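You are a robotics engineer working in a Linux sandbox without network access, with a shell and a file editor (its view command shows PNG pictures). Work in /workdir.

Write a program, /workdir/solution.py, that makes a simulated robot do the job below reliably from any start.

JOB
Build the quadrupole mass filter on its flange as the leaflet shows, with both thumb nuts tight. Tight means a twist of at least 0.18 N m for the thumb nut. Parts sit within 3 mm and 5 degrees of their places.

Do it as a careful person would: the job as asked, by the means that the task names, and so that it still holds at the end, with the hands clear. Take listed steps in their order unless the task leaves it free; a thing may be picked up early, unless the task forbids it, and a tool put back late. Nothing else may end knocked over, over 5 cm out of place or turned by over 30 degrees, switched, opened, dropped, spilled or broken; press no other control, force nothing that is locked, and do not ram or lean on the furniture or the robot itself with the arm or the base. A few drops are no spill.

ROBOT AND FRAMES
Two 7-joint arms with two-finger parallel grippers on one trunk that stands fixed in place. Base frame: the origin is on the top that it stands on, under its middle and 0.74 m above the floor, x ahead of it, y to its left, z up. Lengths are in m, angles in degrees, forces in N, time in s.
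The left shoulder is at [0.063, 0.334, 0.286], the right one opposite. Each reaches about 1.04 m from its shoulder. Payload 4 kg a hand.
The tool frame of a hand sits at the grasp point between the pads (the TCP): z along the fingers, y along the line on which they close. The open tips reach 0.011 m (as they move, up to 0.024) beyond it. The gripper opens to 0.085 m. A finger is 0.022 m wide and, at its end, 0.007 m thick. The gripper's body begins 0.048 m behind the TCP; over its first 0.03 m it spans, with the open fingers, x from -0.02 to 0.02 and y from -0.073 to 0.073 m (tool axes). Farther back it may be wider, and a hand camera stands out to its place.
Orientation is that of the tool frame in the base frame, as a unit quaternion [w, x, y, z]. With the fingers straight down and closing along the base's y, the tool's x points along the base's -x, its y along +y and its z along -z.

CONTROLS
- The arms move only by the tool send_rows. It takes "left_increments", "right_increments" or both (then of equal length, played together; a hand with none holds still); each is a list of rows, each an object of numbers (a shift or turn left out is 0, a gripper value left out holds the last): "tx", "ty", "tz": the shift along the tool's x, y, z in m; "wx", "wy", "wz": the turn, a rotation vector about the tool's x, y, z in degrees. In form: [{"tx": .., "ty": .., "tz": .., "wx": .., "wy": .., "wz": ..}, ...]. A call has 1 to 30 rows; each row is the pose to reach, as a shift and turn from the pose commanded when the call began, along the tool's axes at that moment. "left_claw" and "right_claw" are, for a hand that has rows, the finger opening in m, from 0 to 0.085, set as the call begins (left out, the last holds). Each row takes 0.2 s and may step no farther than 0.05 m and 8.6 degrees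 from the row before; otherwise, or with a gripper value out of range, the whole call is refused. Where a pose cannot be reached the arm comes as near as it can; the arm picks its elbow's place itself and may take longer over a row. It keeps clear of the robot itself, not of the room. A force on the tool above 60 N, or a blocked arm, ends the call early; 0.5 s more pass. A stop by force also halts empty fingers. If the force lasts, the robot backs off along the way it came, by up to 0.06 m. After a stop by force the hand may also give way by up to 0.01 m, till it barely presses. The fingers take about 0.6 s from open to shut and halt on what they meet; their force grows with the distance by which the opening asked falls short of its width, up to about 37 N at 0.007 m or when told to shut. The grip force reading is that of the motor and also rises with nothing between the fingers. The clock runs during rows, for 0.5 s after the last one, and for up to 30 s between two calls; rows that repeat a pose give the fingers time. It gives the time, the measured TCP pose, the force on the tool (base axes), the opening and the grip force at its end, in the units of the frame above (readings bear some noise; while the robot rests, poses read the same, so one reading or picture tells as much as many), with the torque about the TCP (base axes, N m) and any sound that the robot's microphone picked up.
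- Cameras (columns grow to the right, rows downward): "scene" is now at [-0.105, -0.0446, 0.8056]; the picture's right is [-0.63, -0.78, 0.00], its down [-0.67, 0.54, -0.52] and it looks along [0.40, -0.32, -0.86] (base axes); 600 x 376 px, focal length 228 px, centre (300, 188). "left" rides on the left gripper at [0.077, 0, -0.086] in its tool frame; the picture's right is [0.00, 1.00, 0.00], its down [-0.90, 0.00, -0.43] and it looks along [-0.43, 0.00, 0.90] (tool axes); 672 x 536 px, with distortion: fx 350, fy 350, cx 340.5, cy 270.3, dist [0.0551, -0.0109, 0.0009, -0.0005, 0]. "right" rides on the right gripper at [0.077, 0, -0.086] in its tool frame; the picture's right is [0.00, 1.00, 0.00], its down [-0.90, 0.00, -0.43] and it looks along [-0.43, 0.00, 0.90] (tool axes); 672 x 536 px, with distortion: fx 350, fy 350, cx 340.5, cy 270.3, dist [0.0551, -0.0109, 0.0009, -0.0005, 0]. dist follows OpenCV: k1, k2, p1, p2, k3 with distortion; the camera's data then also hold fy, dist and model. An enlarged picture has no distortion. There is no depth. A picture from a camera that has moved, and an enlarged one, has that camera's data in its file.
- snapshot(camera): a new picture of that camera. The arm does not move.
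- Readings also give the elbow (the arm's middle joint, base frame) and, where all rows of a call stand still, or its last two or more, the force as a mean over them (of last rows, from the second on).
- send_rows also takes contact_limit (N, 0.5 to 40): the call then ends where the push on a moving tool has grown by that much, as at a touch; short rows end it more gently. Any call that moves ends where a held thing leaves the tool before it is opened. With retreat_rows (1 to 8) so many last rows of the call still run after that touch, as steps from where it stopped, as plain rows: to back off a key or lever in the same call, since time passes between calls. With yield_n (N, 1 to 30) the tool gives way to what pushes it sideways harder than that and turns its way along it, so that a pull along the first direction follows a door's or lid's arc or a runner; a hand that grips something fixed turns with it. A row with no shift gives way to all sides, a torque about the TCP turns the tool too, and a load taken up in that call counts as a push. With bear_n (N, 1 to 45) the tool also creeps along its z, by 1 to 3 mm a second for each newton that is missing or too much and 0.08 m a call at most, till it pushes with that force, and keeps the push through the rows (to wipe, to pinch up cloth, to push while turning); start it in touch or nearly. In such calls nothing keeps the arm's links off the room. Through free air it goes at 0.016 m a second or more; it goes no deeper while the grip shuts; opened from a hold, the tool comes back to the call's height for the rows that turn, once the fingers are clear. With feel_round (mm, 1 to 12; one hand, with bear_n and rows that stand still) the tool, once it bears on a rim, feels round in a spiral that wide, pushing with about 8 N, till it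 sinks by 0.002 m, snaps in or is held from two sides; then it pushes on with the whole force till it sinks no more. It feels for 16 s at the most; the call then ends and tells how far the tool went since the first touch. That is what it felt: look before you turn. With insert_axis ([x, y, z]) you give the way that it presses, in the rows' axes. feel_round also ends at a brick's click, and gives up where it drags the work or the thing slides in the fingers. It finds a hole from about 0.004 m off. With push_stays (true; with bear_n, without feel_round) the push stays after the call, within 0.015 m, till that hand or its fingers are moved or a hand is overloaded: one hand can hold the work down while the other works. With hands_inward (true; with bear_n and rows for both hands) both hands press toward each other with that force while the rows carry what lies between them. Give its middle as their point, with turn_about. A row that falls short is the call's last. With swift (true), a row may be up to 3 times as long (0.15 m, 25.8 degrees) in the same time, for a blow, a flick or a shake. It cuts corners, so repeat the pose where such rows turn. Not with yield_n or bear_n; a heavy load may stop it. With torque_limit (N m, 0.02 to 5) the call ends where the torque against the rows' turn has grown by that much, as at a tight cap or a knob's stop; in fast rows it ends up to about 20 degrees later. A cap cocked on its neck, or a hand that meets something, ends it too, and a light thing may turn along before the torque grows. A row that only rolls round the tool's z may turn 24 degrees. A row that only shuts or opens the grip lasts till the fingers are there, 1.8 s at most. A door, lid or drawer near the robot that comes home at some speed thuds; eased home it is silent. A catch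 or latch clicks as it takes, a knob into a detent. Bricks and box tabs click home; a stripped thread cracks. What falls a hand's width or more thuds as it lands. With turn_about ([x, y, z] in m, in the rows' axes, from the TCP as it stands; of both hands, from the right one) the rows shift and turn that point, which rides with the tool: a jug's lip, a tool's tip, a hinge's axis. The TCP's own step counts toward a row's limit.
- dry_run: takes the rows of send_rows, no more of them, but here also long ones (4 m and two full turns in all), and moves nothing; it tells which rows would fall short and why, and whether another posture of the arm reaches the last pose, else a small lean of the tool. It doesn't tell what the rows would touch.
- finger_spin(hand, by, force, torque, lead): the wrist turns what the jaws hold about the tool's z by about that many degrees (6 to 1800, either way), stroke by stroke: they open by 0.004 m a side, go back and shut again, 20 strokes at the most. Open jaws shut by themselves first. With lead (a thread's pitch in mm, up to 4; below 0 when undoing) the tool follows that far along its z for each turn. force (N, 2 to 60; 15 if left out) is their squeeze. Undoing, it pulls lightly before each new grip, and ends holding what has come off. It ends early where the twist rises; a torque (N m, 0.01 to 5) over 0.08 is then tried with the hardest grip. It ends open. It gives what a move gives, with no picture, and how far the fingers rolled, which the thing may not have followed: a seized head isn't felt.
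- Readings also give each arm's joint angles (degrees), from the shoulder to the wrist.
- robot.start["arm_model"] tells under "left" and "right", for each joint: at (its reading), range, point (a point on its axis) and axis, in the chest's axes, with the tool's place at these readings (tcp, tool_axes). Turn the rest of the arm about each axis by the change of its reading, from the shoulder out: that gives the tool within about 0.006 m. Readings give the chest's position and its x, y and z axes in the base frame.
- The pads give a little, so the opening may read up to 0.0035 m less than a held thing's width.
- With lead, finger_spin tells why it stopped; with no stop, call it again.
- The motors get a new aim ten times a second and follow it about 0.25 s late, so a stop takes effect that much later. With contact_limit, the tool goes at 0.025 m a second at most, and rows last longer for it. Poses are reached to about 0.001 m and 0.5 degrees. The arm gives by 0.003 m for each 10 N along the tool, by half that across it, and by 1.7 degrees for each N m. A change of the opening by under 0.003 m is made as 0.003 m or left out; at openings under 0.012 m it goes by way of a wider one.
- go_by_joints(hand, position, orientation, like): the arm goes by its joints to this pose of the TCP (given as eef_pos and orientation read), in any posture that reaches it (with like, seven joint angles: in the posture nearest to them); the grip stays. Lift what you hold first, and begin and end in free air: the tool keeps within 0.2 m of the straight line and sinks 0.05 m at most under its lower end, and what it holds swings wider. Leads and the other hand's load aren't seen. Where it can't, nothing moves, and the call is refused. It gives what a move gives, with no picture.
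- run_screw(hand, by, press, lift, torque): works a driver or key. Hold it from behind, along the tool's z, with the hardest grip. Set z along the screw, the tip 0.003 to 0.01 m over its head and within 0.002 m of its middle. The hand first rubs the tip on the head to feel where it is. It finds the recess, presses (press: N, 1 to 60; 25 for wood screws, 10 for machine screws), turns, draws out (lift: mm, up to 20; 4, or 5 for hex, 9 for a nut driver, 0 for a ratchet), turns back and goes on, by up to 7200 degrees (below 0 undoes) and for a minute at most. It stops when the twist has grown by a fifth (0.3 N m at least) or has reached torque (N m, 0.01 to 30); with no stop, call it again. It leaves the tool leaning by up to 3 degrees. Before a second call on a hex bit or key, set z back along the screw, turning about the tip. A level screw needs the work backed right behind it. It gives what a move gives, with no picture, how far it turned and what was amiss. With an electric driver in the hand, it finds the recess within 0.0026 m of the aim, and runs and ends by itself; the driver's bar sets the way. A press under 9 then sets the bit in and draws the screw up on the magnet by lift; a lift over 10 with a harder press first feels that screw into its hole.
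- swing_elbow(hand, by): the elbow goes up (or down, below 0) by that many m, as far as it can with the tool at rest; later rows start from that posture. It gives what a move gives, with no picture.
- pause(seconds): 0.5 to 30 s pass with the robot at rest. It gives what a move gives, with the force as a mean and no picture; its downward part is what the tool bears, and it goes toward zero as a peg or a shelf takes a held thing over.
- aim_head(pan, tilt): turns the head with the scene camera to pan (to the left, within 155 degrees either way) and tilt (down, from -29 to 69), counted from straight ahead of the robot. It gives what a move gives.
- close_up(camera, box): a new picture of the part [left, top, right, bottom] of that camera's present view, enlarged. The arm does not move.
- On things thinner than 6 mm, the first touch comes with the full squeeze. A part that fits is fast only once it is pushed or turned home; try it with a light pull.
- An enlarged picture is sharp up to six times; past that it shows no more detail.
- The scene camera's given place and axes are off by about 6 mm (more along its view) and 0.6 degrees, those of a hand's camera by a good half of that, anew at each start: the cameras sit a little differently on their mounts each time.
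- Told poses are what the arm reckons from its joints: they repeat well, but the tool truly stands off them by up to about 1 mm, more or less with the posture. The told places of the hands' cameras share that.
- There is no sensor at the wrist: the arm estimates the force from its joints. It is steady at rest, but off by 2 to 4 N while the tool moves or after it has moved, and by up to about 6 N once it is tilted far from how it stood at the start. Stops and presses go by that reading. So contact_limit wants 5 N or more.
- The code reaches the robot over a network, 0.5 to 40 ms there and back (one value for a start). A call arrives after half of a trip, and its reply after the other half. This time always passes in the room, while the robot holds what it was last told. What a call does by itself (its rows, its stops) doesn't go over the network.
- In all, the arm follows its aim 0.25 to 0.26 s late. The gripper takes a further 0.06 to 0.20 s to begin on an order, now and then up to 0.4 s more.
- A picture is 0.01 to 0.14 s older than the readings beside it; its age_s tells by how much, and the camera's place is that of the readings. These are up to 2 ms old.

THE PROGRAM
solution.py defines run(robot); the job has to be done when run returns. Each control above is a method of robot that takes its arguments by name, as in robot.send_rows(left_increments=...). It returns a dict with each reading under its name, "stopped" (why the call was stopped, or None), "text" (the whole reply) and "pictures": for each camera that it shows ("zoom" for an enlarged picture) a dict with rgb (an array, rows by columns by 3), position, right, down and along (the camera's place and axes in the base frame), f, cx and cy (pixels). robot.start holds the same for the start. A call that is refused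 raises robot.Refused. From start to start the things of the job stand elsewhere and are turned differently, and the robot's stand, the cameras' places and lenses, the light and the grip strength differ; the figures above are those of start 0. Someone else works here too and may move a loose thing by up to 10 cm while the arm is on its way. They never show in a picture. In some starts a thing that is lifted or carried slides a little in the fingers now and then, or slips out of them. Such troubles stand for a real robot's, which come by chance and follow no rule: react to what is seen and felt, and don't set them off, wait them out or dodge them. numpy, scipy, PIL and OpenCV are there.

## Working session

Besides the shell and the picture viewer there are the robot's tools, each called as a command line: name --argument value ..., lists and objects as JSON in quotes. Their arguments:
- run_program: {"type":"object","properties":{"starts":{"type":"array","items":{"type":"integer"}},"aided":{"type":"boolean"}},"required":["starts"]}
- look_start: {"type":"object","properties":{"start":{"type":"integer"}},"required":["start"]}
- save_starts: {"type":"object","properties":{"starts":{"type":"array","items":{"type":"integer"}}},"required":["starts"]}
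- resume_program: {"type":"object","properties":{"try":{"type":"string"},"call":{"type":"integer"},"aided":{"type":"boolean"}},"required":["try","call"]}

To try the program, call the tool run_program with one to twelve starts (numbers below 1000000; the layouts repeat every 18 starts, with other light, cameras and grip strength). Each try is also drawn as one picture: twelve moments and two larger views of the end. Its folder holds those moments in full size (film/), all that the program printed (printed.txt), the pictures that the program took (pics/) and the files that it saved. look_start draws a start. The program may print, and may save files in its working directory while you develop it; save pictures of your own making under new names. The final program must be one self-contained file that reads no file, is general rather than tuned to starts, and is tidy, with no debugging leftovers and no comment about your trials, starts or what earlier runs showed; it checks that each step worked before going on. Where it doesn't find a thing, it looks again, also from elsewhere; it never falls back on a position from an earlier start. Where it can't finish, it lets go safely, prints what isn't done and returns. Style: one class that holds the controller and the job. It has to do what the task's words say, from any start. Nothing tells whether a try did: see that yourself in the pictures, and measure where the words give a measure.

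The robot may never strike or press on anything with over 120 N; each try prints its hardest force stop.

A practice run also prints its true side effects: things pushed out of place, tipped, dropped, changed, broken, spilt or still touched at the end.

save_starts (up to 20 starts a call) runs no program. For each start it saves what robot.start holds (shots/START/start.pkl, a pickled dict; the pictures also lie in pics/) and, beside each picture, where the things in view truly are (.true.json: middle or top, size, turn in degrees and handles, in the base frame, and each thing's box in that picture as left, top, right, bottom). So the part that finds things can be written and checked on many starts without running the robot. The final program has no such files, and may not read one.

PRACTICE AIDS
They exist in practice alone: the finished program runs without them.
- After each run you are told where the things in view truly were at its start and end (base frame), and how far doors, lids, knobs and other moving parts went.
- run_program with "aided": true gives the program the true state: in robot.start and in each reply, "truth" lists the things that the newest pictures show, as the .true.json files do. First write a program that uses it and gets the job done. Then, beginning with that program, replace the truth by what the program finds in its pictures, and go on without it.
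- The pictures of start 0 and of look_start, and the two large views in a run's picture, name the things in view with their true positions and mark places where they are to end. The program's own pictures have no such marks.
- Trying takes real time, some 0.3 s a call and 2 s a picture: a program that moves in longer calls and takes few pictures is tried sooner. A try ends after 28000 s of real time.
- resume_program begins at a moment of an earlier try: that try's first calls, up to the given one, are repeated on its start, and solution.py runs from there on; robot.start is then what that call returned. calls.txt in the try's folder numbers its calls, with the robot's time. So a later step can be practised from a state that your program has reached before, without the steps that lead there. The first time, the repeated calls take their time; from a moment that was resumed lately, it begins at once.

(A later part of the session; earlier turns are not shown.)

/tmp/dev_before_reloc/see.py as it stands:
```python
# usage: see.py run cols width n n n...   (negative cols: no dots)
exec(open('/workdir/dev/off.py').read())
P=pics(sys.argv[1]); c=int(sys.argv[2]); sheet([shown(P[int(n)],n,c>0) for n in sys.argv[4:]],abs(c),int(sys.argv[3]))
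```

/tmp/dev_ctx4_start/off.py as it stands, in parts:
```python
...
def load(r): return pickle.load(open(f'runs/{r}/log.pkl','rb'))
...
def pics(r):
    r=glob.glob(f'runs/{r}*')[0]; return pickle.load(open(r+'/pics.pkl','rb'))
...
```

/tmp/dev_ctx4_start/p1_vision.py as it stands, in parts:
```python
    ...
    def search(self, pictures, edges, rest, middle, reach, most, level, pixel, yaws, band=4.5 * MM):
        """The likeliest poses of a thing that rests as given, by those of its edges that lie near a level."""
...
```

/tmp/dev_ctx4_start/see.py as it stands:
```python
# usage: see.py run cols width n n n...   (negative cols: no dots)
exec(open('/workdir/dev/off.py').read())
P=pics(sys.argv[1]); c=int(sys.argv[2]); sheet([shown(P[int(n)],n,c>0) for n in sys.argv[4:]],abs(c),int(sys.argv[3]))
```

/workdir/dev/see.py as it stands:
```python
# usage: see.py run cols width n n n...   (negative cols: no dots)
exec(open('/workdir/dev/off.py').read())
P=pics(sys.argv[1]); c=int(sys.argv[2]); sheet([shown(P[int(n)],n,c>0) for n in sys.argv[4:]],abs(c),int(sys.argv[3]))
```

```bash
cd /workdir && grep -v "in_reach" runs/024_start29/dev.txt | sed -n '/install DONE pink/,$p' | tail -n +34 | cut -c1-230 | head -75
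```

```text
 383.2 #285 install DONE rod (4.8s)
 386.8 #288 survey pic72 at [ 748.3 -189.1   30. ] boards ['p', 'l']: rod [ 821 -147   57] t1 s0.45 TRUE [ 472 -182   81] t0 [ 824 -145   58] t0 (1.0s)
 389.7 #291 approach right rod [ 825.1 -146.     7.8] y-0.0 t0.9 lean 24 hold [ 0.  0. 91.] open 24 pic73 sup 0.92 ERR [ 0.3 -1.1 -0.2] tt0 (0.4s)
 393.5 #294 take w 12.1 (0.0s)
 399.8 #298 measure_flange True [ 480.1 -190.8    0.2] y-0.1 t0.0 pic74 sup 0.82 (0.1s)
 401.7 #302 check_grip pic76 sup 0.20 0.19 0.17 0.20 0.21 0.20 in flange [ -3.7   4.3 133. ] y-105.2 t6.7 ERR [2.6 6.1 3.8] tt1 (1.1s)
 403.7 #306 check_grip pic78 sup 0.18 0.20 0.17 0.18 0.19 0.19 in flange [ -7.5  -7.  129.1] y-104.8 t0.5 ERR [2.5 6.9 3.2] tt7 (1.0s)
 407.6 #308 play MISS right stopped in row 5 (right hand): the force on the to off [0.5 0.6 8.2] F [0.4, 1.3, 0.6] J [49.6, 24.9, 62.7, 105.6, -42.9, 68.3, 104.4] (0.0s)
 412.4 #310 play MISS right stopped in row 4 (right hand): the force on the to off [-0.  -0.3  7.6] F [0.6, 0.5, 0.3] J [49.1, 24.4, 62.2, 106.2, -43.0, 67.6, 104.4] (0.0s)
 412.4 #312 check_grip pic80 sup 0.23 0.25 0.21 0.24 0.19 0.18 in flange [ -7.8  -7.3 120.7] y-105.3 t0.6 ERR [3.3 8.5 2.9] tt9 (1.0s)
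 417.1 #316 measure_flange True [ 480.1 -190.8    0.1] y-0.1 t0.1 pic81 sup 0.84 (0.2s)
 419.6 #320 RAISE in check_grip RuntimeError('the rod cannot be made out between the fingers')
 429.4 #324 play MISS right stopped in row 10 (right hand): the force on the t off [ 1.6 -0.   4.9] F [-0.1, -0.4, 0.7] J [47.3, 43.8, 69.4, 117.3, -68.6, 47.2, 60.3] (0.0s)
 429.4 #324 let_go at 2.7 F [-0.1, -0.4, 0.7]
 431.9 #326 set_down {'rod': array([ 541.4, -310.8,   52.9])} (0.1s)
 435.5 #330 survey pic84 at [ 541.4 -310.8   30. ] boards ['p', 'l']: rod [ 575 -312   13] t91 s0.76 TRUE [ 472 -182   81] t0 [ 488 -198   81] t0 [ 576 -311    6] t90 (5.8s)
 468.2 #356 RAISE in approach RuntimeError('the rod is not where it was seen')
 474.0 #360 survey pic89 at [ 541.4 -310.8   30. ] boards ['p', 'l']: rod [ 575 -312   13] t91 s0.76 TRUE [ 472 -182   81] t0 [ 488 -198   81] t0 [ 488 -182   81] t0 [ 576 -311    6] t90 (5.2s)
 481.3 #363 survey pic90 at [ 748.9 -189.5   30. ] boards ['p', 'l']:  TRUE [ 472 -182   81] t0 [ 576 -311    6] t90 (2.9s)
 511.9 #381 RAISE in approach RuntimeError('the rod is not where it was seen')
 517.8 #385 survey pic93 at [ 525.3 -310.6   30. ] boards ['p', 'l']: rod [ 575 -311    8] t88 s0.73 TRUE [ 472 -182   81] t0 [ 488 -198   81] t0 [ 576 -311    6] t90 (5.1s)
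 525.4 #388 survey pic94 at [ 749.2 -189.1   30. ] boards ['p', 'l']:  TRUE [ 472 -182   81] t0 [ 576 -311    6] t90 (3.1s)
 548.9 #400 RAISE in approach RuntimeError('the rod is not where it was seen')
 555.2 #404 survey pic97 at [ 525.5 -310.    30. ] boards ['p', 'l']: rod [ 574 -312   12] t91 s0.74 TRUE [ 472 -182   81] t0 [ 576 -311    6] t90 (4.6s)
 561.6 #407 survey pic98 at [ 749.  -189.6   30. ] boards ['p', 'l']:  TRUE [ 472 -182   81] t0 [ 576 -311    6] t90 (2.6s)
 566.1 #410 survey pic99 at [ 540. -320.   30.] boards ['p', 'l']: rod [ 575 -312    6] t89 s0.71 TRUE [ 472 -182   81] t0 [ 576 -311    6] t90 (4.9s)
 594.8 #425 approach right rod [ 528.2 -310.7    5.5] y178.9 t65.5 lean 36 hold [ 0.  0. 68.] open 24 pic102 sup 0.40 0.52 0.52 0.36 0.39 0.49 ERR [-2.4 -2.5 20.2] tt90 (11.1s)
 600.5 #429 RAISE in take RuntimeError('the fingers did not shut on the rod')
 604.1 #433 survey pic103 at [ 525.8 -310.4   30. ] boards ['p', 'l']: rod [ 575 -311    6] t89 s0.70 TRUE [ 472 -182   81] t0 [ 488 -198   81] t0 [ 576 -311    6] t90 (4.4s)
 610.5 #436 survey pic104 at [ 749.  -189.4   30. ] boards ['p', 'l']:  TRUE [ 472 -182   81] t0 [ 576 -311    6] t90 (2.8s)
 615.4 #439 survey pic105 at [ 540. -320.   30.] boards ['p', 'l']: rod [ 575 -312    6] t90 s0.72 TRUE [ 472 -182   81] t0 [ 488 -198   81] t0 [ 488 -182   81] t0 [ 576 -311    6] t90 (4.6s)
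 646.4 #459 RAISE in approach RuntimeError('the rod is not where it was seen')
 651.3 #463 survey pic111 at [ 525.6 -310.3   30. ] boards ['p', 'l']: rod [ 575 -312    7] t89 s0.72 TRUE [ 472 -182   81] t0 [ 488 -198   81] t0 [ 576 -311    6] t90 (4.3s)
 657.7 #466 survey pic112 at [ 748.8 -189.7   30. ] boards ['p', 'l']:  TRUE [ 472 -182   81] t0 [ 576 -311    6] t90 (2.6s)
 662.4 #469 survey pic113 at [ 540. -320.   30.] boards ['p', 'l']: rod [ 575 -312   13] t91 s0.75 TRUE [ 472 -182   81] t0 [ 488 -198   81] t0 [ 576 -311    6] t90 (4.5s)
 668.4 #472 survey pic114 at [ 380. -320.   30.] boards ['p', 'l']: rod [ 556 -312   23] t69 s0.81 TRUE [ 472 -182   81] t0 [ 488 -198   81] t0 [ 488 -182   81] t0 [ 576 -311    6] t90 (5.7s)
 693.2 #480 RAISE in approach RuntimeError('the rod is not where it was seen')
 706.6 #490 survey pic116 at [ 602.6 -313.1   30. ] boards ['p', 'l']: rod [ 575 -312   21] t90 s0.80 TRUE [ 472 -182   81] t0 [ 488 -198   81] t0 [ 576 -311    6] t90 (3.6s)
 712.0 #493 survey pic117 at [ 748.9 -189.3   30. ] boards ['p', 'l']:  TRUE [ 472 -182   81] t0 [ 576 -311    6] t90 (2.4s)
 716.5 #496 survey pic118 at [ 540. -320.   30.] boards ['p', 'l']: rod [ 575 -312    7] t89 s0.72 TRUE [ 472 -182   81] t0 [ 488 -198   81] t0 [ 488 -182   81] t0 [ 576 -311    6] t90 (4.3s)
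 722.5 #499 survey pic119 at [ 700. -320.   30.] boards ['p', 'l']: rod [ 575 -311    7] t92 s0.72 TRUE [ 472 -182   81] t0 [ 576 -311    6] t90 (3.2s)
 722.5 #499 RAISE in approach RuntimeError('there is no way to take the rod')
 746.8 #504 survey pic120 at [ 525.8 -310.3   30. ] boards ['p', 'l']: rod [ 574 -312   13] t91 s0.75 TRUE [ 472 -182   81] t0 [ 488 -198   81] t0 [ 576 -311    6] t90 (4.4s)
 753.1 #507 survey pic121 at [ 749.  -189.5   30. ] boards ['p', 'l']:  TRUE [ 472 -182   81] t0 [ 576 -311    6] t90 (2.8s)
 757.6 #510 survey pic122 at [ 540. -320.   30.] boards ['p', 'l']: rod [ 575 -312   13] t92 s0.76 TRUE [ 472 -182   81] t0 [ 488 -198   81] t0 [ 488 -182   81] t0 [ 576 -311    6] t90 (4.8s)
 764.0 #513 survey pic123 at [ 380. -320.   30.] boards ['p', 'l']: rod [ 561 -312   19] t105 s0.83 TRUE [ 472 -182   81] t0 [ 488 -198   81] t0 [ 576 -311    6] t90 (5.4s)
 771.1 #516 survey pic124 at [ 540. -150.   30.] boards ['p', 'l']:  TRUE [ 472 -182   81] t0 [ 488 -198   81] t0 [ 488 -182   81] t0 [ 576 -311    6] t90 (4.3s)
 792.3 #523 RAISE in approach RuntimeError('the rod is not where it was seen')
 807.8 #532 survey pic126 at [ 513.6 -311.4   30. ] boards ['p', 'l']: rod [ 575 -311    8] t88 s0.73 TRUE [ 472 -182   81] t0 [ 488 -198   81] t0 [ 576 -311    6] t90 (4.7s)
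 814.4 #535 survey pic127 at [ 749.  -189.7   30. ] boards ['p', 'l']:  TRUE [ 472 -182   81] t0 [ 576 -311    6] t90 (2.9s)
 819.1 #538 survey pic128 at [ 540. -320.   30.] boards ['p', 'l']: rod [ 575 -312   12] t91 s0.76 TRUE [ 472 -182   81] t0 [ 576 -311    6] t90 (4.8s)
 825.6 #541 survey pic129 at [ 380. -320.   30.] boards ['p', 'l']: rod [ 561 -312   18] t105 s0.84 TRUE [ 472 -182   81] t0 [ 488 -198   81] t0 [ 488 -182   81] t0 [ 576 -311    6] t90 (5.2s)
 833.6 #544 survey pic130 at [ 540. -150.   30.] boards ['p', 'l']: rod [ 575 -308   16] t92 s0.70 TRUE [ 472 -182   81] t0 [ 488 -198   81] t0 [ 488 -182   81] t0 [ 576 -311    6] t90 (7.1s)
 879.4 #566 RAISE in approach RuntimeError('the looks at the rod do not agree')
 887.8 #571 survey pic137 at [ 513.4 -311.3   30. ] boards ['p', 'l']: rod [ 576 -311    6] t89 s0.72 TRUE [ 472 -182   81] t0 [ 488 -198   81] t0 [ 576 -311    6] t90 (4.4s)
 894.1 #574 survey pic138 at [ 749.1 -189.6   30. ] boards ['p', 'l']:  TRUE [ 472 -182   81] t0 [ 576 -311    6] t90 (2.9s)
 898.7 #577 survey pic139 at [ 540. -320.   30.] boards ['p', 'l']: rod [ 575 -312    7] t89 s0.73 TRUE [ 472 -182   81] t0 [ 488 -198   81] t0 [ 576 -311    6] t90 (4.6s)
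 904.8 #580 survey pic140 at [ 380. -320.   30.] boards ['p', 'l']: rod [ 553 -310   25] t66 s0.64 TRUE [ 472 -182   81] t0 [ 488 -198   81] t0 [ 576 -311    6] t90 (5.9s)
 912.4 #583 survey pic141 at [ 540. -150.   30.] boards ['p', 'l']:  TRUE [ 472 -182   81] t0 [ 488 -198   81] t0 [ 488 -182   81] t0 [ 576 -311    6] t90 (7.3s)
 921.4 #586 survey pic142 at [ 700. -320.   30.] boards ['p', 'l']: rod [ 578 -309   18] t94 s0.79 TRUE [ 472 -182   81] t0 [ 576 -311    6] t90 (3.5s)
 951.0 #605 RAISE in approach RuntimeError('the looks at the rod do not agree')
 957.5 #609 survey pic149 at [ 529. -307.   30.] boards ['p', 'l']: rod [ 576 -312    7] t89 s0.73 TRUE [ 472 -182   81] t0 [ 488 -198   81] t0 [ 488 -182   81] t0 [ 576 -311    6] t90 (5.1s)
 970.1 #614 survey pic150 at [ 749.2 -190.1   30. ] boards ['p', 'l']:  TRUE [ 472 -182   81] t0 [ 576 -311    6] t90 (2.9s)
 975.1 #617 survey pic151 at [ 540. -320.   30.] boards ['p', 'l']: rod [ 575 -312   13] t91 s0.75 TRUE [ 472 -182   81] t0 [ 488 -198   81] t0 [ 576 -311    6] t90 (4.7s)
 981.3 #620 survey pic152 at [ 380. -320.   30.] boards ['p', 'l']: rod [ 558 -312   21] t108 s0.80 TRUE [ 472 -182   81] t0 [ 488 -198   81] t0 [ 488 -182   81] t0 [ 576 -311    6] t90 (5.8s)
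 988.8 #623 survey pic153 at [ 540. -150.   30.] boards ['p', 'l']: rod [ 543 -310    6] t91 s0.39 TRUE [ 472 -182   81] t0 [ 488 -198   81] t0 [ 488 -182   81] t0 [ 576 -311    6] t90 (7.4s)
 998.1 #626 survey pic154 at [ 700. -320.   30.] boards ['p', 'l']: rod [ 575 -312    8] t92 s0.72 TRUE [ 472 -182   81] t0 [ 576 -311    6] t90 (3.7s)
1035.4 #644 approach left rod [ 464.9 -303.3   33.1] y-3.6 t100.0 lean 24 hold [ 0.  0. 79.] open 24 pic159 sup 0.48 0.56 0.51 0.40 0.42 0.60 ERR [-61.9   4.7  18.4] tt90 (18.9s)
1041.1 #648 RAISE in take RuntimeError('the fingers did not shut on the rod')
1054.8 #658 survey pic160 at [ 511.1 -311.4   30. ] boards ['p', 'l']: rod [ 575 -311    7] t89 s0.70 TRUE [ 472 -182   81] t0 [ 488 -198   81] t0 [ 576 -311    6] t90 (4.5s)
1061.3 #661 survey pic161 at [ 749.  -189.5   30. ] boards ['p', 'l']:  TRUE [ 472 -182   81] t0 [ 576 -311    6] t90 (2.9s)
1066.2 #664 survey pic162 at [ 540. -320.   30.] boards ['p', 'l']: rod [ 575 -312    6] t90 s0.71 TRUE [ 472 -182   81] t0 [ 488 -198   81] t0 [ 488 -182   81] t0 [ 576 -311    6] t90 (4.5s)
1072.2 #667 survey pic163 at [ 380. -320.   30.] boards ['p', 'l']: rod [ 559 -312   20] t107 s0.78 TRUE [ 472 -182   81] t0 [ 576 -311    6] t90 (5.7s)
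1079.7 #670 survey pic164 at [ 540. -150.   30.] boards ['p', 'l']:  TRUE [ 472 -182   81] t0 [ 488 -198   81] t0 [ 488 -182   81] t0 [ 576 -311    6] t90 (4.3s)
1085.9 #673 survey pic165 at [ 700. -320.   30.] boards ['p', 'l']: rod [ 575 -311    8] t92 s0.73 TRUE [ 472 -182   81] t0 [ 576 -311    6] t90 (3.3s)
```

```bash
cd /workdir && python3 dev/see.py 024_start28 4 450 15 16 17 19 21 24 26 107 && cp view/a.png view/b.png; python3 dev/see.py 024_start29 4 450 75 76 77 78 84 85 86 87 88 100 101 102
```

```text
(no output)
```

View /workdir/view/b.png

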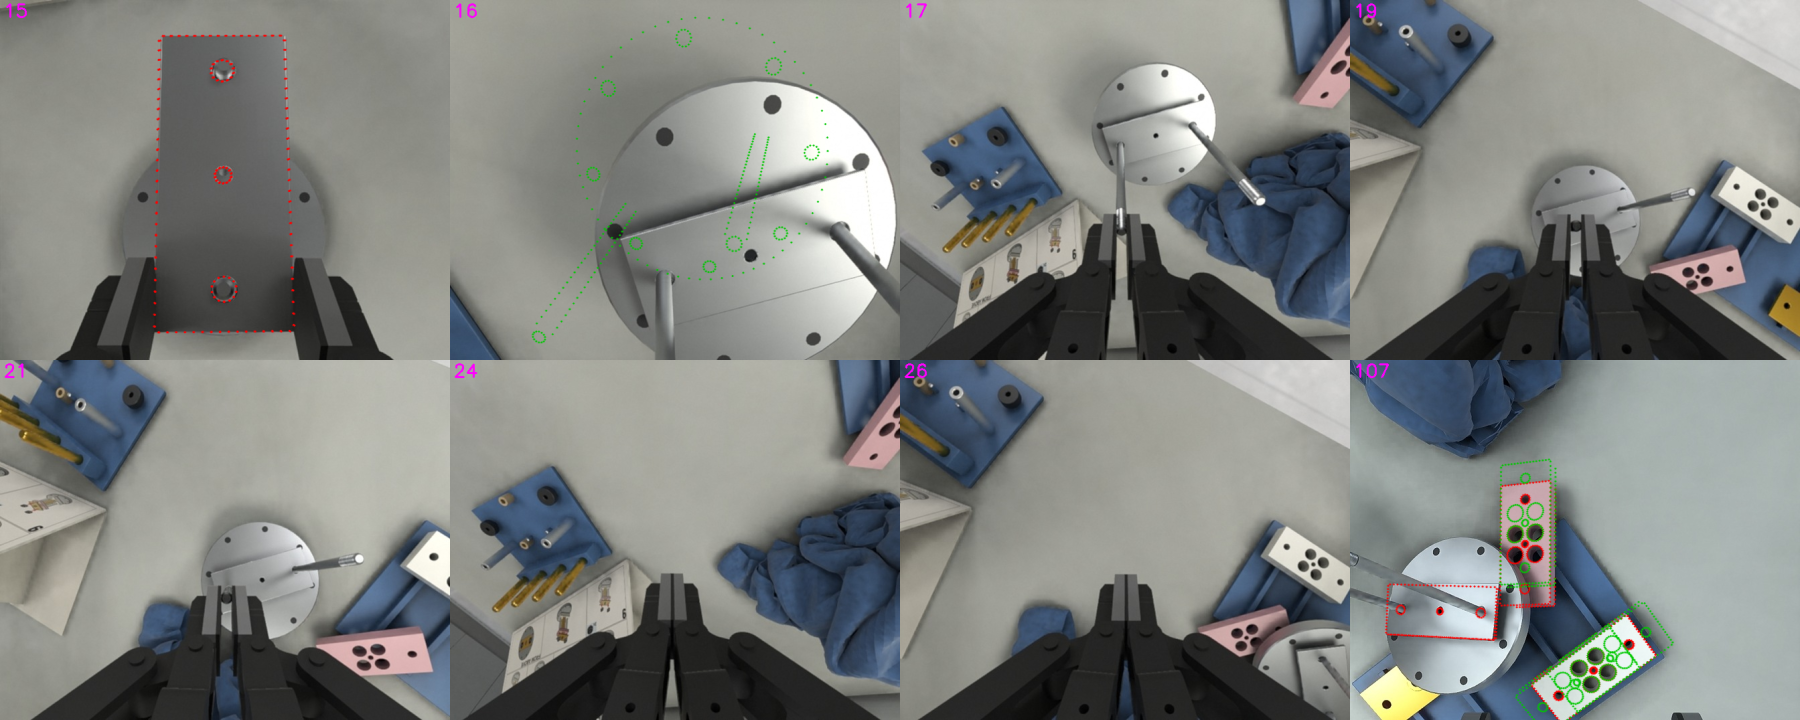

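View /workdir/view/a.png

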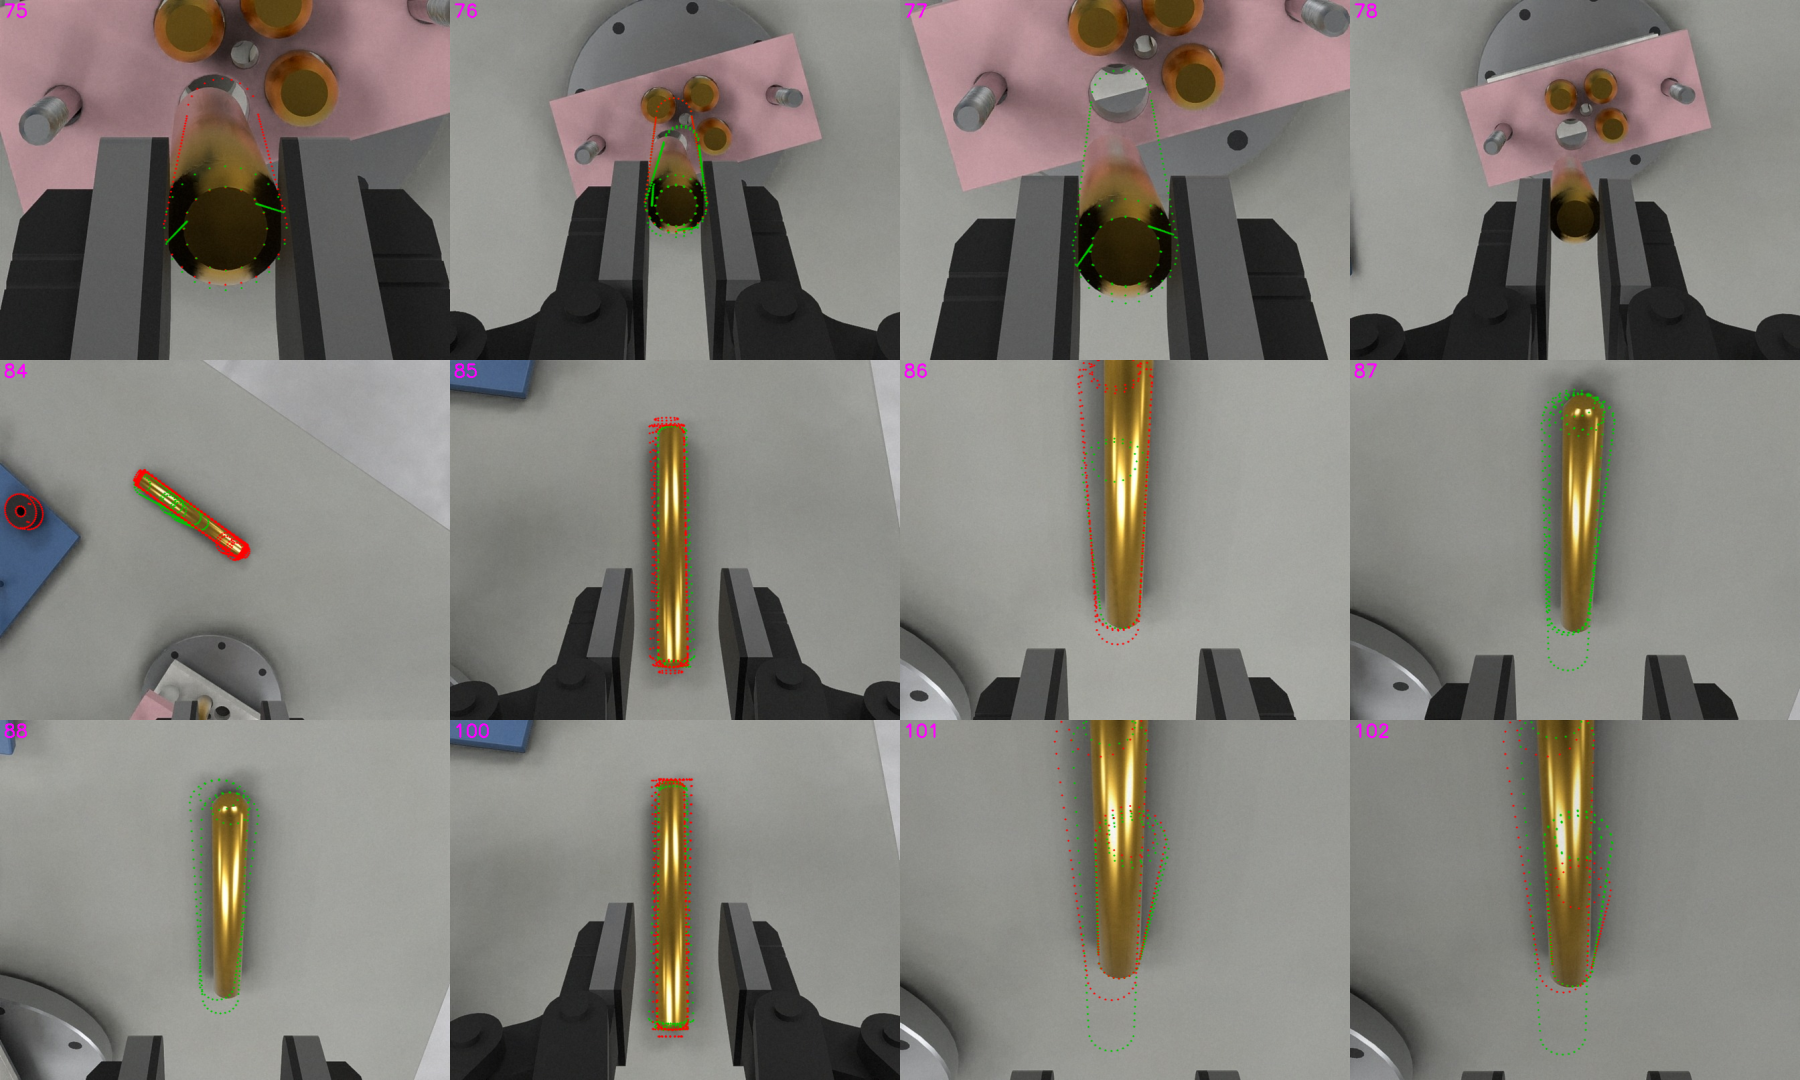

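```bash
cd /workdir
python3 - <<'E'
import glob,re
n=0;ns=0
for d in sorted(glob.glob('runs/02[014]_*')):
    L=open(d+'/dev.txt').read().split('\n'); n+=1; had=False
    for i,l in enumerate(L):
        if 'slipped out' in l and 'RAISE' in l:
            had=True
            j=max(k for k in range(i) if ' take w' in L[k]); t=float(l.split()[0])-float(L[j].split()[0])
            ph=[x.split()[2] for x in L[j+1:i] if len(x.split())>2 and x.split()[2] not in('in_reach','SOUND','play')]
            nx=[x for x in L[i+1:i+12] if ' survey ' in x or ' inspect ' in x][:2]
            print(d[5:],re.search(r"'the (.*) slipped",l).group(1),'%.1f'%t,ph[-1:], '|',' / '.join(re.sub(r'\s+',' ',re.sub(r'.*TRUE','',x) if 'survey' in x else x[12:60])[:70] for x in nx))
    ns+=had
print(n,ns)
E
grep -h "check_grip" runs/02[014]*/dev.txt | awk '{print}' | python3 -c "
import sys,re
import numpy as np
for l in sys.stdin:
    m=re.search(r'ERR \[(.*)\] tt(\d+)',l)
    if m:
        e=np.array(m.group(1).split(),float)
        if np.hypot(*e[:2])>2 or int(m.group(2))>2: print(l.strip()[:170])
"
```

```text
020_start16 rod 1.6 [] | inspect rod None pic72 sup 0.12 0.04 0.07 0.05 0 /  373.0 #282 survey pic73 at [ 584.8 -136.8 30. ] boards ['l', 'p']: ro
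020_start16 rod 1.4 [] | inspect rod None pic80 sup 0.06 0.03 0.06 0.07 0 /  399.8 #305 survey pic81 at [ 584.9 -136.7 30. ] boards ['l', 'p']: ro
020_start5 entrance lens 4.3 [] | nspect entrance lens None pic17 sup 0.06 0.08 0. /  99.4 #70 survey pic18 at [ 321.5 -115.6 30. ] boards ['l']: pink [ 17
020_start5 entrance lens 18.4 ['check_grip'] | inspect entrance lens [-0.5 -0.1 23.7] y-0.1 t0. /  140.1 #103 survey pic27 at [ 99. -174.9 30. ] boards ['l']: whit [ 16
020_start5 white collar 2.0 [] | inspect white collar None pic34 sup 0.10 0.12 0. /  173.5 #126 survey pic35 at [ 163.6 -250.3 30. ] boards ['l']: whit [ 
020_start5 rod 1.6 [] | inspect rod None pic83 sup 0.06 0.11 0.05 0.09 0 /  413.6 #311 survey pic84 at [ 620.8 -136.2 30. ] boards ['l', 'p']: ro
021_start11 rod 1.5 [] |  278.2 #212 survey pic52 at [ 694.2 -123.3 30. ] boards ['l', 'p']: ro / inspect rod [-7.6 8.1 30.4] y-0.0 t0.0 pic58 su
021_start12 pink collar 1.8 [] |  261.2 #191 survey pic44 at [ 177.4 -123.3 30. ] boards ['l', 'p']: pi
021_start15 white collar 1.3 [] |  128.1 #95 survey pic20 at [ 168.5 -232.7 30. ] boards ['l']: whit [ 1 / inspect white collar [-0.2 0. 27.1] y0.9 t0.3 
021_start2 rod 1.5 [] |  452.4 #351 survey pic80 at [ 478.5 -100.3 30. ] boards ['l', 'p']: nu
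021_start9 pink collar 5.8 ['measure_flange'] | inspect pink collar [ 0.1 0.3 106.5] y0.1 t0. /  296.7 #230 survey pic55 at [ 652.2 -182.6 30. ] boards ['l', 'p']: nu
021_start9 nut 1.9 [] |  554.3 #440 survey pic108 at [ 613.5 -237.2 30. ] boards ['l', 'p']: n / inspect nut [-34.5 0.5 141.5] y-0.0 t0.0 pic11
024_start18 nut 5.2 [] | inspect nut None pic124 sup 0.24 0.26 0.22 0.20  /  [ 346 -190 144] t0 [ 505 -203 8] t0 (7.9s)
024_start20 pink collar 2.3 [] |  [ 182 -149 22] t0 (2.5s)
024_start20 exit lens 8.3 [] |  [407 -93 4] t0 (2.9s) /  [408 -93 4] t0 (3.2s)
024_start21 white collar 1.4 [] |  [ 175 -234 24] t0 (5.0s) / inspect white collar [-0.3 0.2 27.4] y-0.1 t0.2
024_start21 sleeve 1.5 [] |  [ 587 -198 40] t0 [ 718 -187 40] t0 (9.1s) / inspect sleeve [-33.9 0.3 43.1] y-0.0 t0.0 pi
024_start21 sleeve 1.4 [] |  [ 346 -190 75] t0 [ 719 -186 40] t0 (7.6s) / inspect sleeve [34.5 -0.6 45.1] y0.0 t0.0 pic50 
024_start23 rod 1.9 [] |  [ 577 -141 58] t0 [ 621 -136 58] t0 [ 665 -130 58] t0 [ 708 -125 58]  / inspect rod [-7.9 8.5 31.3] y0.0 t0.0 pic61 sup
024_start27 rod 1.7 [] |  [ 584 -129 58] t0 [ 628 -128 58] t0 [ 672 -126 58] t0 [ 716 -124 58]  /  [ 584 -129 58] t0 [ 628 -127 58] t0 [ 672 -126 58] t0 [ 716 -124 58] 
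024_start27 rod 1.4 [] |  [ 584 -129 58] t0 [ 628 -127 58] t0 [ 672 -126 58] t0 [ 716 -124 58]  /  [ 584 -129 58] t0 [ 628 -127 58] t0 [ 672 -126 58] t0 [ 716 -124 58] 
024_start27 rod 1.3 [] |  [ 388 -182 81] t0 [ 388 -198 81] t0 [ 372 -182 81] t0 [ 717 -123 58]  / inspect rod [-7.7 -8.1 30.8] y0.0 t0.0 pic90 sup
024_start28 entrance lens 12.3 ['enter'] | nspect entrance lens None pic21 sup 0.19 0.17 0. /  [ 389 -125 108] t12 (3.3s)
30 13
199.8 #156 check_grip pic39 sup 0.76 0.41 in flange [ 34.4  -0.2 162.6] y-165.0 t0.1 ERR [2.  0.6 6.1] tt1 (0.2s)
203.4 #159 check_grip pic40 sup 0.74 0.45 in flange [ 33.7   0.3 146.4] y-165.1 t0.1 ERR [2.4 0.1 5.9] tt1 (0.2s)
206.9 #162 check_grip pic41 sup 0.73 0.50 in flange [ 34.5  -0.1 128.7] y-165.0 t0.0 ERR [2.1 0.6 6.3] tt1 (0.2s)
300.6 #242 check_grip pic62 sup 0.80 0.89 0.78 in flange [  9.   -9.3 128.9] y150.0 t0.5 ERR [ 2.  -0.3  1.4] tt1 (0.3s)
140.5 #102 check_grip pic23 sup 0.43 0.84 0.84 in flange [  0.4  -0.2 129.1] y-179.8 t3.7 ERR [-0.2 -0.6 -0. ] tt4 (0.3s)
255.2 #191 check_grip pic47 sup 0.50 0.81 0.81 in flange [ -0.4  -0.2 126.2] y-180.0 t3.2 ERR [-0.2 -0.5  1. ] tt3 (0.3s)
766.2 #469 check_grip pic118 sup 0.69 0.80 0.80 in flange [ 34.6  -0.  164. ] y-165.3 t1.6 ERR [-0.7 -0.6  0.2] tt3 (0.3s)
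813.2 #492 check_grip pic120 sup 0.73 0.84 0.85 in flange [ 33.3   1.2 163.5] y-165.0 t1.6 ERR [-0.9  0.6 -0.8] tt3 (0.1s)
555.2 #421 check_grip pic106 sup 0.67 0.73 0.71 in flange [-33.7   0.8 163.5] y-150.0 t0.3 ERR [-0.9 -0.1 -0.8] tt3 (0.3s)
558.9 #424 check_grip pic107 sup 0.72 0.74 in flange [-33.8  -0.4 147.2] y-150.1 t0.1 ERR [-1.1 -0.4 -0.1] tt3 (0.2s)
536.7 #428 check_grip pic105 sup 0.72 0.85 0.84 in flange [-33.1   0.1 163.5] y-150.4 t1.9 ERR [-0.4 -0.5  0.2] tt3 (0.3s)
98.5 #69 check_grip pic16 sup 0.73 0.68 in flange [ -0.2  -0.2 146.8] y179.8 t0.2 ERR [-1.9 -0.9 -0.4] tt1 (0.2s)
543.4 #411 check_grip pic104 sup 0.77 0.78 0.78 in flange [ -1.2   0.1 163. ] y-179.9 t0.1 ERR [-1.8 -0.9 -1.3] tt1 (0.3s)
547.1 #414 check_grip pic105 sup 0.74 0.74 in flange [ -0.   -0.3 146.7] y-179.9 t0.1 ERR [-1.6 -1.3 -1.5] tt1 (0.2s)
163.2 #107 check_grip pic24 sup 0.58 0.87 0.87 in flange [  0.1   0.2 132.5] y-179.9 t2.9 ERR [ 0.2  0.9 -0.2] tt3 (0.4s)
146.9 #108 check_grip pic24 sup 0.45 0.88 0.88 in flange [  0.1   0.1 128.9] y179.8 t4.1 ERR [-0.4  0.7  0. ] tt4 (0.3s)
303.9 #220 check_grip pic51 sup 0.52 0.80 0.80 in flange [  0.5  -0.  129.5] y179.8 t3.6 ERR [-0.   0.2 -0.3] tt4 (0.3s)
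96.4 #70 check_grip pic14 sup 0.34 0.73 0.73 in flange [ -0.3   0.3 158.6] y179.9 t2.1 ERR [-0.9  0.  -0.5] tt4 (0.2s)
375.7 #259 check_grip pic60 sup 0.31 0.81 0.81 in flange [  0.4  -0.2 131.6] y179.9 t5.2 ERR [-0.9  0.4 -0.1] tt5 (0.3s)
883.0 #532 check_grip pic128 sup 0.68 0.82 0.83 in flange [ 34.2  -0.4 162.6] y-164.9 t2.5 ERR [-0.3 -0.   0.1] tt3 (0.3s)
806.7 #479 check_grip pic117 sup 0.66 0.83 0.83 in flange [ 34.5   0.2 162.5] y-165.1 t1.9 ERR [0.2 0.4 0.3] tt3 (0.3s)
821.0 #487 check_grip pic121 sup 0.61 0.80 0.82 in flange [ 34.6  -0.4 163.4] y-164.9 t2.1 ERR [0.5 0.3 0.6] tt3 (0.3s)
101.6 #72 check_grip pic14 sup 0.25 0.84 0.84 in flange [  0.1  -0.  156.6] y179.9 t7.0 ERR [ 0.7 -0.2 -0.7] tt7 (0.2s)
145.9 #105 check_grip pic23 sup 0.51 0.92 0.92 in flange [ -1.5   0.1 160.4] y179.7 t4.3 ERR [ 0.3 -0.2 -0.2] tt4 (0.3s)
570.8 #434 check_grip pic108 sup 0.68 0.72 0.82 in flange [-35.1  -0.8 163.6] y-150.1 t1.0 ERR [-0.8 -0.5 -0.6] tt3 (0.2s)
106.3 #76 check_grip pic16 sup 0.28 0.77 0.78 in flange [  0.1  -0.3 159.7] y-179.9 t3.9 ERR [ 0.4 -0.3  0.5] tt4 (0.3s)
113.4 #82 check_grip pic18 sup 0.50 0.62 0.64 in flange [  0.1  -0.7 132.5] y179.3 t4.6 ERR [ 0.2 -0.6  0.3] tt4 (0.3s)
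215.6 #158 check_grip pic36 sup 0.91 0.93 0.93 in flange [-34.    0.2 147.1] y-149.7 t0.4 ERR [-1.8 -1.4  0.4] tt0 (0.4s)
380.7 #277 check_grip pic65 sup 0.78 0.53 in flange [ -8.1   7.9 112.3] y-150.1 t0.3 ERR [-1.9 -0.7 -0.5] tt0 (0.1s)
559.8 #421 check_grip pic102 sup 0.77 0.85 0.83 in flange [ 33.8   0.2 164. ] y-165.0 t0.9 ERR [-2.  -0.4 -0.4] tt1 (0.2s)
566.9 #427 check_grip pic104 sup 0.64 0.66 0.66 in flange [ 33.7   0.2 128.9] y-165.0 t0.1 ERR [-2.  -0.5  0.5] tt0 (0.2s)
637.9 #482 check_grip pic117 sup 0.65 0.69 0.70 in flange [-34.   -0.  163.2] y-150.1 t1.1 ERR [-1.5 -1.3 -0.1] tt3 (0.3s)
641.4 #485 check_grip pic118 sup 0.70 0.70 in flange [-34.2  -0.4 147.6] y-150.0 t0.1 ERR [-1.8 -0.6  0.3] tt3 (0.2s)
854.2 #519 check_grip pic126 sup 0.65 0.81 0.80 in flange [ 35.    0.8 165. ] y-165.1 t1.6 ERR [-1.4 -0.6 -0.1] tt3 (0.3s)
401.7 #302 check_grip pic76 sup 0.20 0.19 0.17 0.20 0.21 0.20 in flange [ -3.7   4.3 133. ] y-105.2 t6.7 ERR [2.6 6.1 3.8] tt1 (1.1s)
403.7 #306 check_grip pic78 sup 0.18 0.20 0.17 0.18 0.19 0.19 in flange [ -7.5  -7.  129.1] y-104.8 t0.5 ERR [2.5 6.9 3.2] tt7 (1.0s)
412.4 #312 check_grip pic80 sup 0.23 0.25 0.21 0.24 0.19 0.18 in flange [ -7.8  -7.3 120.7] y-105.3 t0.6 ERR [3.3 8.5 2.9] tt9 (1.0s)
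1139.2 #699 check_grip pic171 sup 0.57 0.66 0.65 in flange [ -7.9  -4.8 127.9] y89.8 t2.2 ERR [-0.7  1.7  1.1] tt179 (0.2s)
1147.9 #704 check_grip pic172 sup 0.56 0.68 0.62 in flange [ -8.1  -7.1 119. ] y90.3 t0.7 ERR [-0.7  2.7  1.3] tt177 (0.3s)
```

```bash
cd /workdir && cat dev/off.py; cat /tmp/t1.py; python3 - <<'E'
import pickle,numpy as np
P=pickle.load(open('runs/024_start29/pics.pkl','rb'))
for i in (75,76,77,78,79): print(i,['%.2f'%f[1] for f in P[i]['fits']])
import glob,re
for d in sorted(glob.glob('runs/02[014]_*')):
    P=pickle.load(open(d+'/pics.pkl','rb'))
    print(d[5:],' '.join('%.2f'%max(f[1] for f in p['fits']) for p in P if p['fits'] and 'state' in p and p['state']['held'] and p['state']['held'].kind=='rod' and len(p['fits'][0][0])<150))
E
```

```text
import pickle,time,sys,os
os.chdir('/workdir')
import glob
src=''.join(open(f).read() for f in sorted(glob.glob('dev/p[0-9]_*.py')))
exec(compile(src,'src','exec'))
B=object.__new__(Builder); B.leaflet=NOTHING; B.dice=np.random.default_rng(0)
np.set_printoptions(precision=2,suppress=True,linewidth=200)
def load(r): return pickle.load(open(f'runs/{r}/log.pkl','rb'))
def draw(pic,items,scale=1):
    im=np.ascontiguousarray(cv2.resize(pic.rgb,None,fx=scale,fy=scale,interpolation=cv2.INTER_CUBIC)[...,::-1])
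    for e,T in items:
        P,_=B.visible_edges(e,T,pic.pose[:3,3])
        for u in (B.project(pic,P)+0.5)*scale-0.5: cv2.circle(im,tuple((u*16).astype(int).tolist()),16,(0,0,255),-1,cv2.LINE_AA,4)
    return im
def sheet(ims,cols,w,name='view/a.png'):
    h=int(w*max(i.shape[0]/i.shape[1] for i in ims)); out=np.zeros((h*((len(ims)+cols-1)//cols),w*cols,3),np.uint8)
    for k,i in enumerate(ims):
        j=cv2.resize(i,(w,int(i.shape[0]*w/i.shape[1])),interpolation=cv2.INTER_AREA); out[k//cols*h:k//cols*h+j.shape[0],k%cols*w:k%cols*w+w]=j
    cv2.imwrite(name,out)
def desc(T): return '%s yaw %.1f tilt %.1f'%(T[:3,3]*1e3,azimuth(T[:3,0]),angle(T[:3,2],UP))
FL=np.vstack([EDGES['flange'],EDGES['studs']])
def calib(log,hand,x,verbose=True):
    sight=[]; ims=[]
    for e in log:
        if e[0]!='F' or e[1]!=hand: continue
        pic=B.prepared(e[3]); c=B.search([pic],EDGES['flange'],np.eye(4),.016,np.array([x,-.19]),.1,.001,range(-22,23,3),1)
        f=B.fit(pic,FL,c[0],(1.5,1.5,4),(.7,.7,1.5)); f=B.fit(pic,FL,f.pose,(1.5,1.5,4),(.7,.7,1.5)); sight.append((pic.pose,inv(pic.pose)@f.pose)); ims.append(draw(pic,[(FL,f.pose)]))
        if verbose: print('%.2f'%f.support,end=' ')
    m,F,err=B.solve_mount(sight,frame((x,-.19,0)))
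    if verbose: print(hand,m[:3,3]*1e3,Rotation.from_matrix(m[:3,:3]).as_rotvec(degrees=True),desc(F),'err %.1f'%err)
    return m,F,ims
def profile(items,fn,vals,reach=0.00015):
    """support of an edge group fn(v) for each value v over (pic,pose) items"""
    out=[]
    for v in vals:
        e=fn(*v) if isinstance(v,tuple) else fn(v); sc=[]
        for pic,T in items:
            s=B.edge_offsets(pic,np.vstack([e,e]),T,reach)
            if s is not None: sc.append(np.mean(s.merit*np.exp(-.5*(s.offset/max(0.0001,.5*s.pixel))**2)))
        out.append(np.mean(sc) if sc else 0)
    return np.array(out)
def peaks(name,items,fn,*ranges,n=3):
    vals=list(product(*ranges)); sc=profile(items,fn,vals).reshape([len(r) for r in ranges])
    from scipy.ndimage import maximum_filter
    idx=np.argwhere(sc==maximum_filter(sc,3)); idx=sorted(map(tuple,idx),key=lambda i:-sc[i])[:n]
    print(name,[([round(float(r[j]),2) for r,j in zip(ranges,i)],round(float(sc[i]),2)) for i in idx])
A=np.arange
NAME={'entrance lens':'entrance lens','white pole collar':'white collar','pink pole collar':'pink collar','exit lens':'exit lens','pole rod':'rod','long sleeve':'sleeve','short spacer':'spacer','thumb nut':'nut'}
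HT={'entrance lens':3,'white collar':16,'pink collar':12,'exit lens':3,'rod':100,'sleeve':64,'spacer':15,'nut':15}
def truths(s):
    import json; d={}
    for f in glob.glob(f'shots/{s%18}/pics/*.true.json'):
        for t in json.load(open(f))['things']:
            if t['name'] in NAME: d[NAME[t['name']],tuple(t['centre'])]=t
    return d
def pics(r):
    r=glob.glob(f'runs/{r}*')[0]; return pickle.load(open(r+'/pics.pkl','rb'))
def reload(p):
    rgb=cv2.imdecode(p['jpg'],1)[...,::-1].copy(); a=p['pose']
    pic=B.prepared(dict(rgb=rgb,right=a[:3,0],down=a[:3,1],along=a[:3,2],position=a[:3,3],f=p['f'],cx=p['centre'][0]+.5,cy=p['centre'][1]+.5))
    pic.margin=cv2.distanceTransform(cv2.imdecode(p['margin'],0),cv2.DIST_L2,3)
    st=p['state']; B.flange,B.boards,B.seated,B.astray,B.held,B.loose,B.mounts=st['flange'],dict(st['boards']),STEPS[:st['seated']],dict(st['astray']),st['held'],st['loose'],st['mounts']
    B.leaflet=st.get('leaflet',NOTHING); B.lenses={h:SimpleNamespace(**l) for h,l in st['lenses'].items()}
    return pic
def shown(p,n,dots=True):
    im=cv2.imdecode(p['jpg'],1); f=p['fits']
    if dots:
        for k,(uv,s,_) in enumerate(f):
            if len(f)>4 and s<0.42: continue
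            for u in uv.astype(float): cv2.circle(im,tuple((u*16).astype(int).tolist()),14,(0,0,255) if s>.5 else (0,200,0),-1,cv2.LINE_AA,4)
    cv2.putText(im,str(n),(5,25),0,.9,(255,0,255),2); return im
exec(open('/workdir/dev/off.py').read())
import re
B.parked={'left'}
def truth(p,kind): return [t for t in p['truth'] or [] if NAME.get(t['name'])==kind]
def surv(r,kind,after,most=5):
    P=pics(r); d=glob.glob('runs/%s*'%r)[0]; k=0
    for l in open(d+'/dev.txt'):
        m=re.search(r'^ *([\d.]+) #\d+ survey pic(\d+) at \[(.*?)\]',l)
        if not m or float(m[1])<after: continue
        p=P[int(m[2])]; place=np.array(m[3].split(),float)*MM; pic=reload(p)
        tr=[t for t in truth(p,kind) if t['tilt']>20 and t['centre'][2]<.07 and norm((t['centre']-place)[:2])<.15]
        if not tr: continue
        t=time.time(); f=B.find_parts(pic,[kind],place,.18)
        print(r,m[2],'TRUE',np.array(tr[0]['centre'])*1e3,tr[0]['tilt'],'|',['%s t%.0f s%.2f'%((middle_of(kind,o.pose)*1e3).astype(int),angle(o.pose[:3,2],UP),o.support) for o in f],'%.1fs'%(time.time()-t)); k+=1
        if k>=most: break
if __name__=='__main__':
  for a in (('023_start0','sleeve',240),('023_start3','sleeve',225),('023_start4','nut',700),('023_start6','nut',720),('023_start8','rod',500),('023_start10','rod',585),('022_start10','sleeve',240),('022_start6','rod',512)): surv(*a,4)
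75 ['0.50', '0.33']
76 ['0.17', '0.16', '0.39', '0.41', '0.25', '0.45', '0.37', '0.36', '0.31', '0.18', '0.33', '0.35', '0.50', '0.50', '0.47', '0.48', '0.20', '0.19', '0.17', '0.20', '0.21', '0.20']
77 ['0.44', '0.36']
78 ['0.39', '0.39', '0.39', '0.40', '0.19', '0.15', '0.29', '0.31', '0.40', '0.34', '0.29', '0.32', '0.28', '0.29', '0.30', '0.34', '0.18', '0.20', '0.17', '0.18', '0.19', '0.19']
79 ['0.49', '0.42']
020_start0 0.61 0.77 0.82 0.79 0.83 0.76 0.88 0.84
020_start1 0.86 0.82 0.89 0.84 0.86 0.82 0.86 0.85
020_start13 0.79 0.73 0.81 0.78 0.81 0.67 0.92 0.84
020_start16 0.82 0.80 0.82 0.77 0.82 0.73 0.88 0.85
020_start5 0.77 0.71 0.77 0.76 0.79 0.71 0.91 0.83
020_start6 0.85 0.85 0.82 0.80 0.77 0.71 0.52 0.86
021_start10 0.88 0.83 0.83 0.79 0.84 0.76 0.88 0.83
021_start11 0.87 0.87 0.56 0.82 0.65 0.79 0.72 0.77
021_start12 0.81 0.76 0.79 0.78 0.80 0.78 0.90 0.87
021_start14 0.82 0.77 0.75 0.76 0.78 0.77 0.88 0.89
021_start15 0.83 0.81 0.79 0.80 0.79 0.72 0.93 0.83
021_start17 0.76 0.75 0.79 0.80 0.80 0.71 0.81 0.76
021_start2 0.80 0.70 0.74 0.74 0.67 0.41 0.37
021_start3 0.83 0.82 0.86 0.81 0.85 0.77 0.94 0.89
021_start4 0.81 0.80 0.84 0.79 0.81 0.78 0.90 0.87
021_start7 0.82 0.79 0.79 0.78 0.76 0.79 0.73 0.92 0.83
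021_start8 0.76 0.80 0.82 0.79 0.74 0.73 0.87 0.81
021_start9 0.80 0.76 0.80 0.78 0.81 0.76 0.86 0.86
024_start18 0.81 0.78 0.84 0.82 0.84 0.76 0.90 0.87
024_start19 0.84 0.81 0.76 0.76 0.74 0.77 0.79 0.78
024_start20 0.82 0.78 0.75 0.78 0.80 0.72 0.81 0.74
024_start21 0.77 0.79 0.84 0.80 0.81 0.72 0.85 0.88
024_start22 0.80 0.80 0.80 0.80 0.81 0.73 0.91 0.85
024_start23 0.80 0.79 0.78 0.80 0.80 0.70 0.88 0.90
024_start24 0.86 0.83 0.80 0.81 0.80 0.81 0.69 0.78
024_start25 0.57 0.73 0.79 0.73 0.79 0.73 0.93 0.85
024_start26 0.78 0.72 0.72 0.75 0.79 0.74 0.87 0.87
024_start27 0.84 0.78 0.82 0.84 0.80 0.76 0.91 0.84
024_start28 
024_start29 0.85 0.80 0.84 0.80 0.78 0.78 0.50 0.50 0.44 0.40 0.49 0.46 0.42 0.40 0.66 0.68
```

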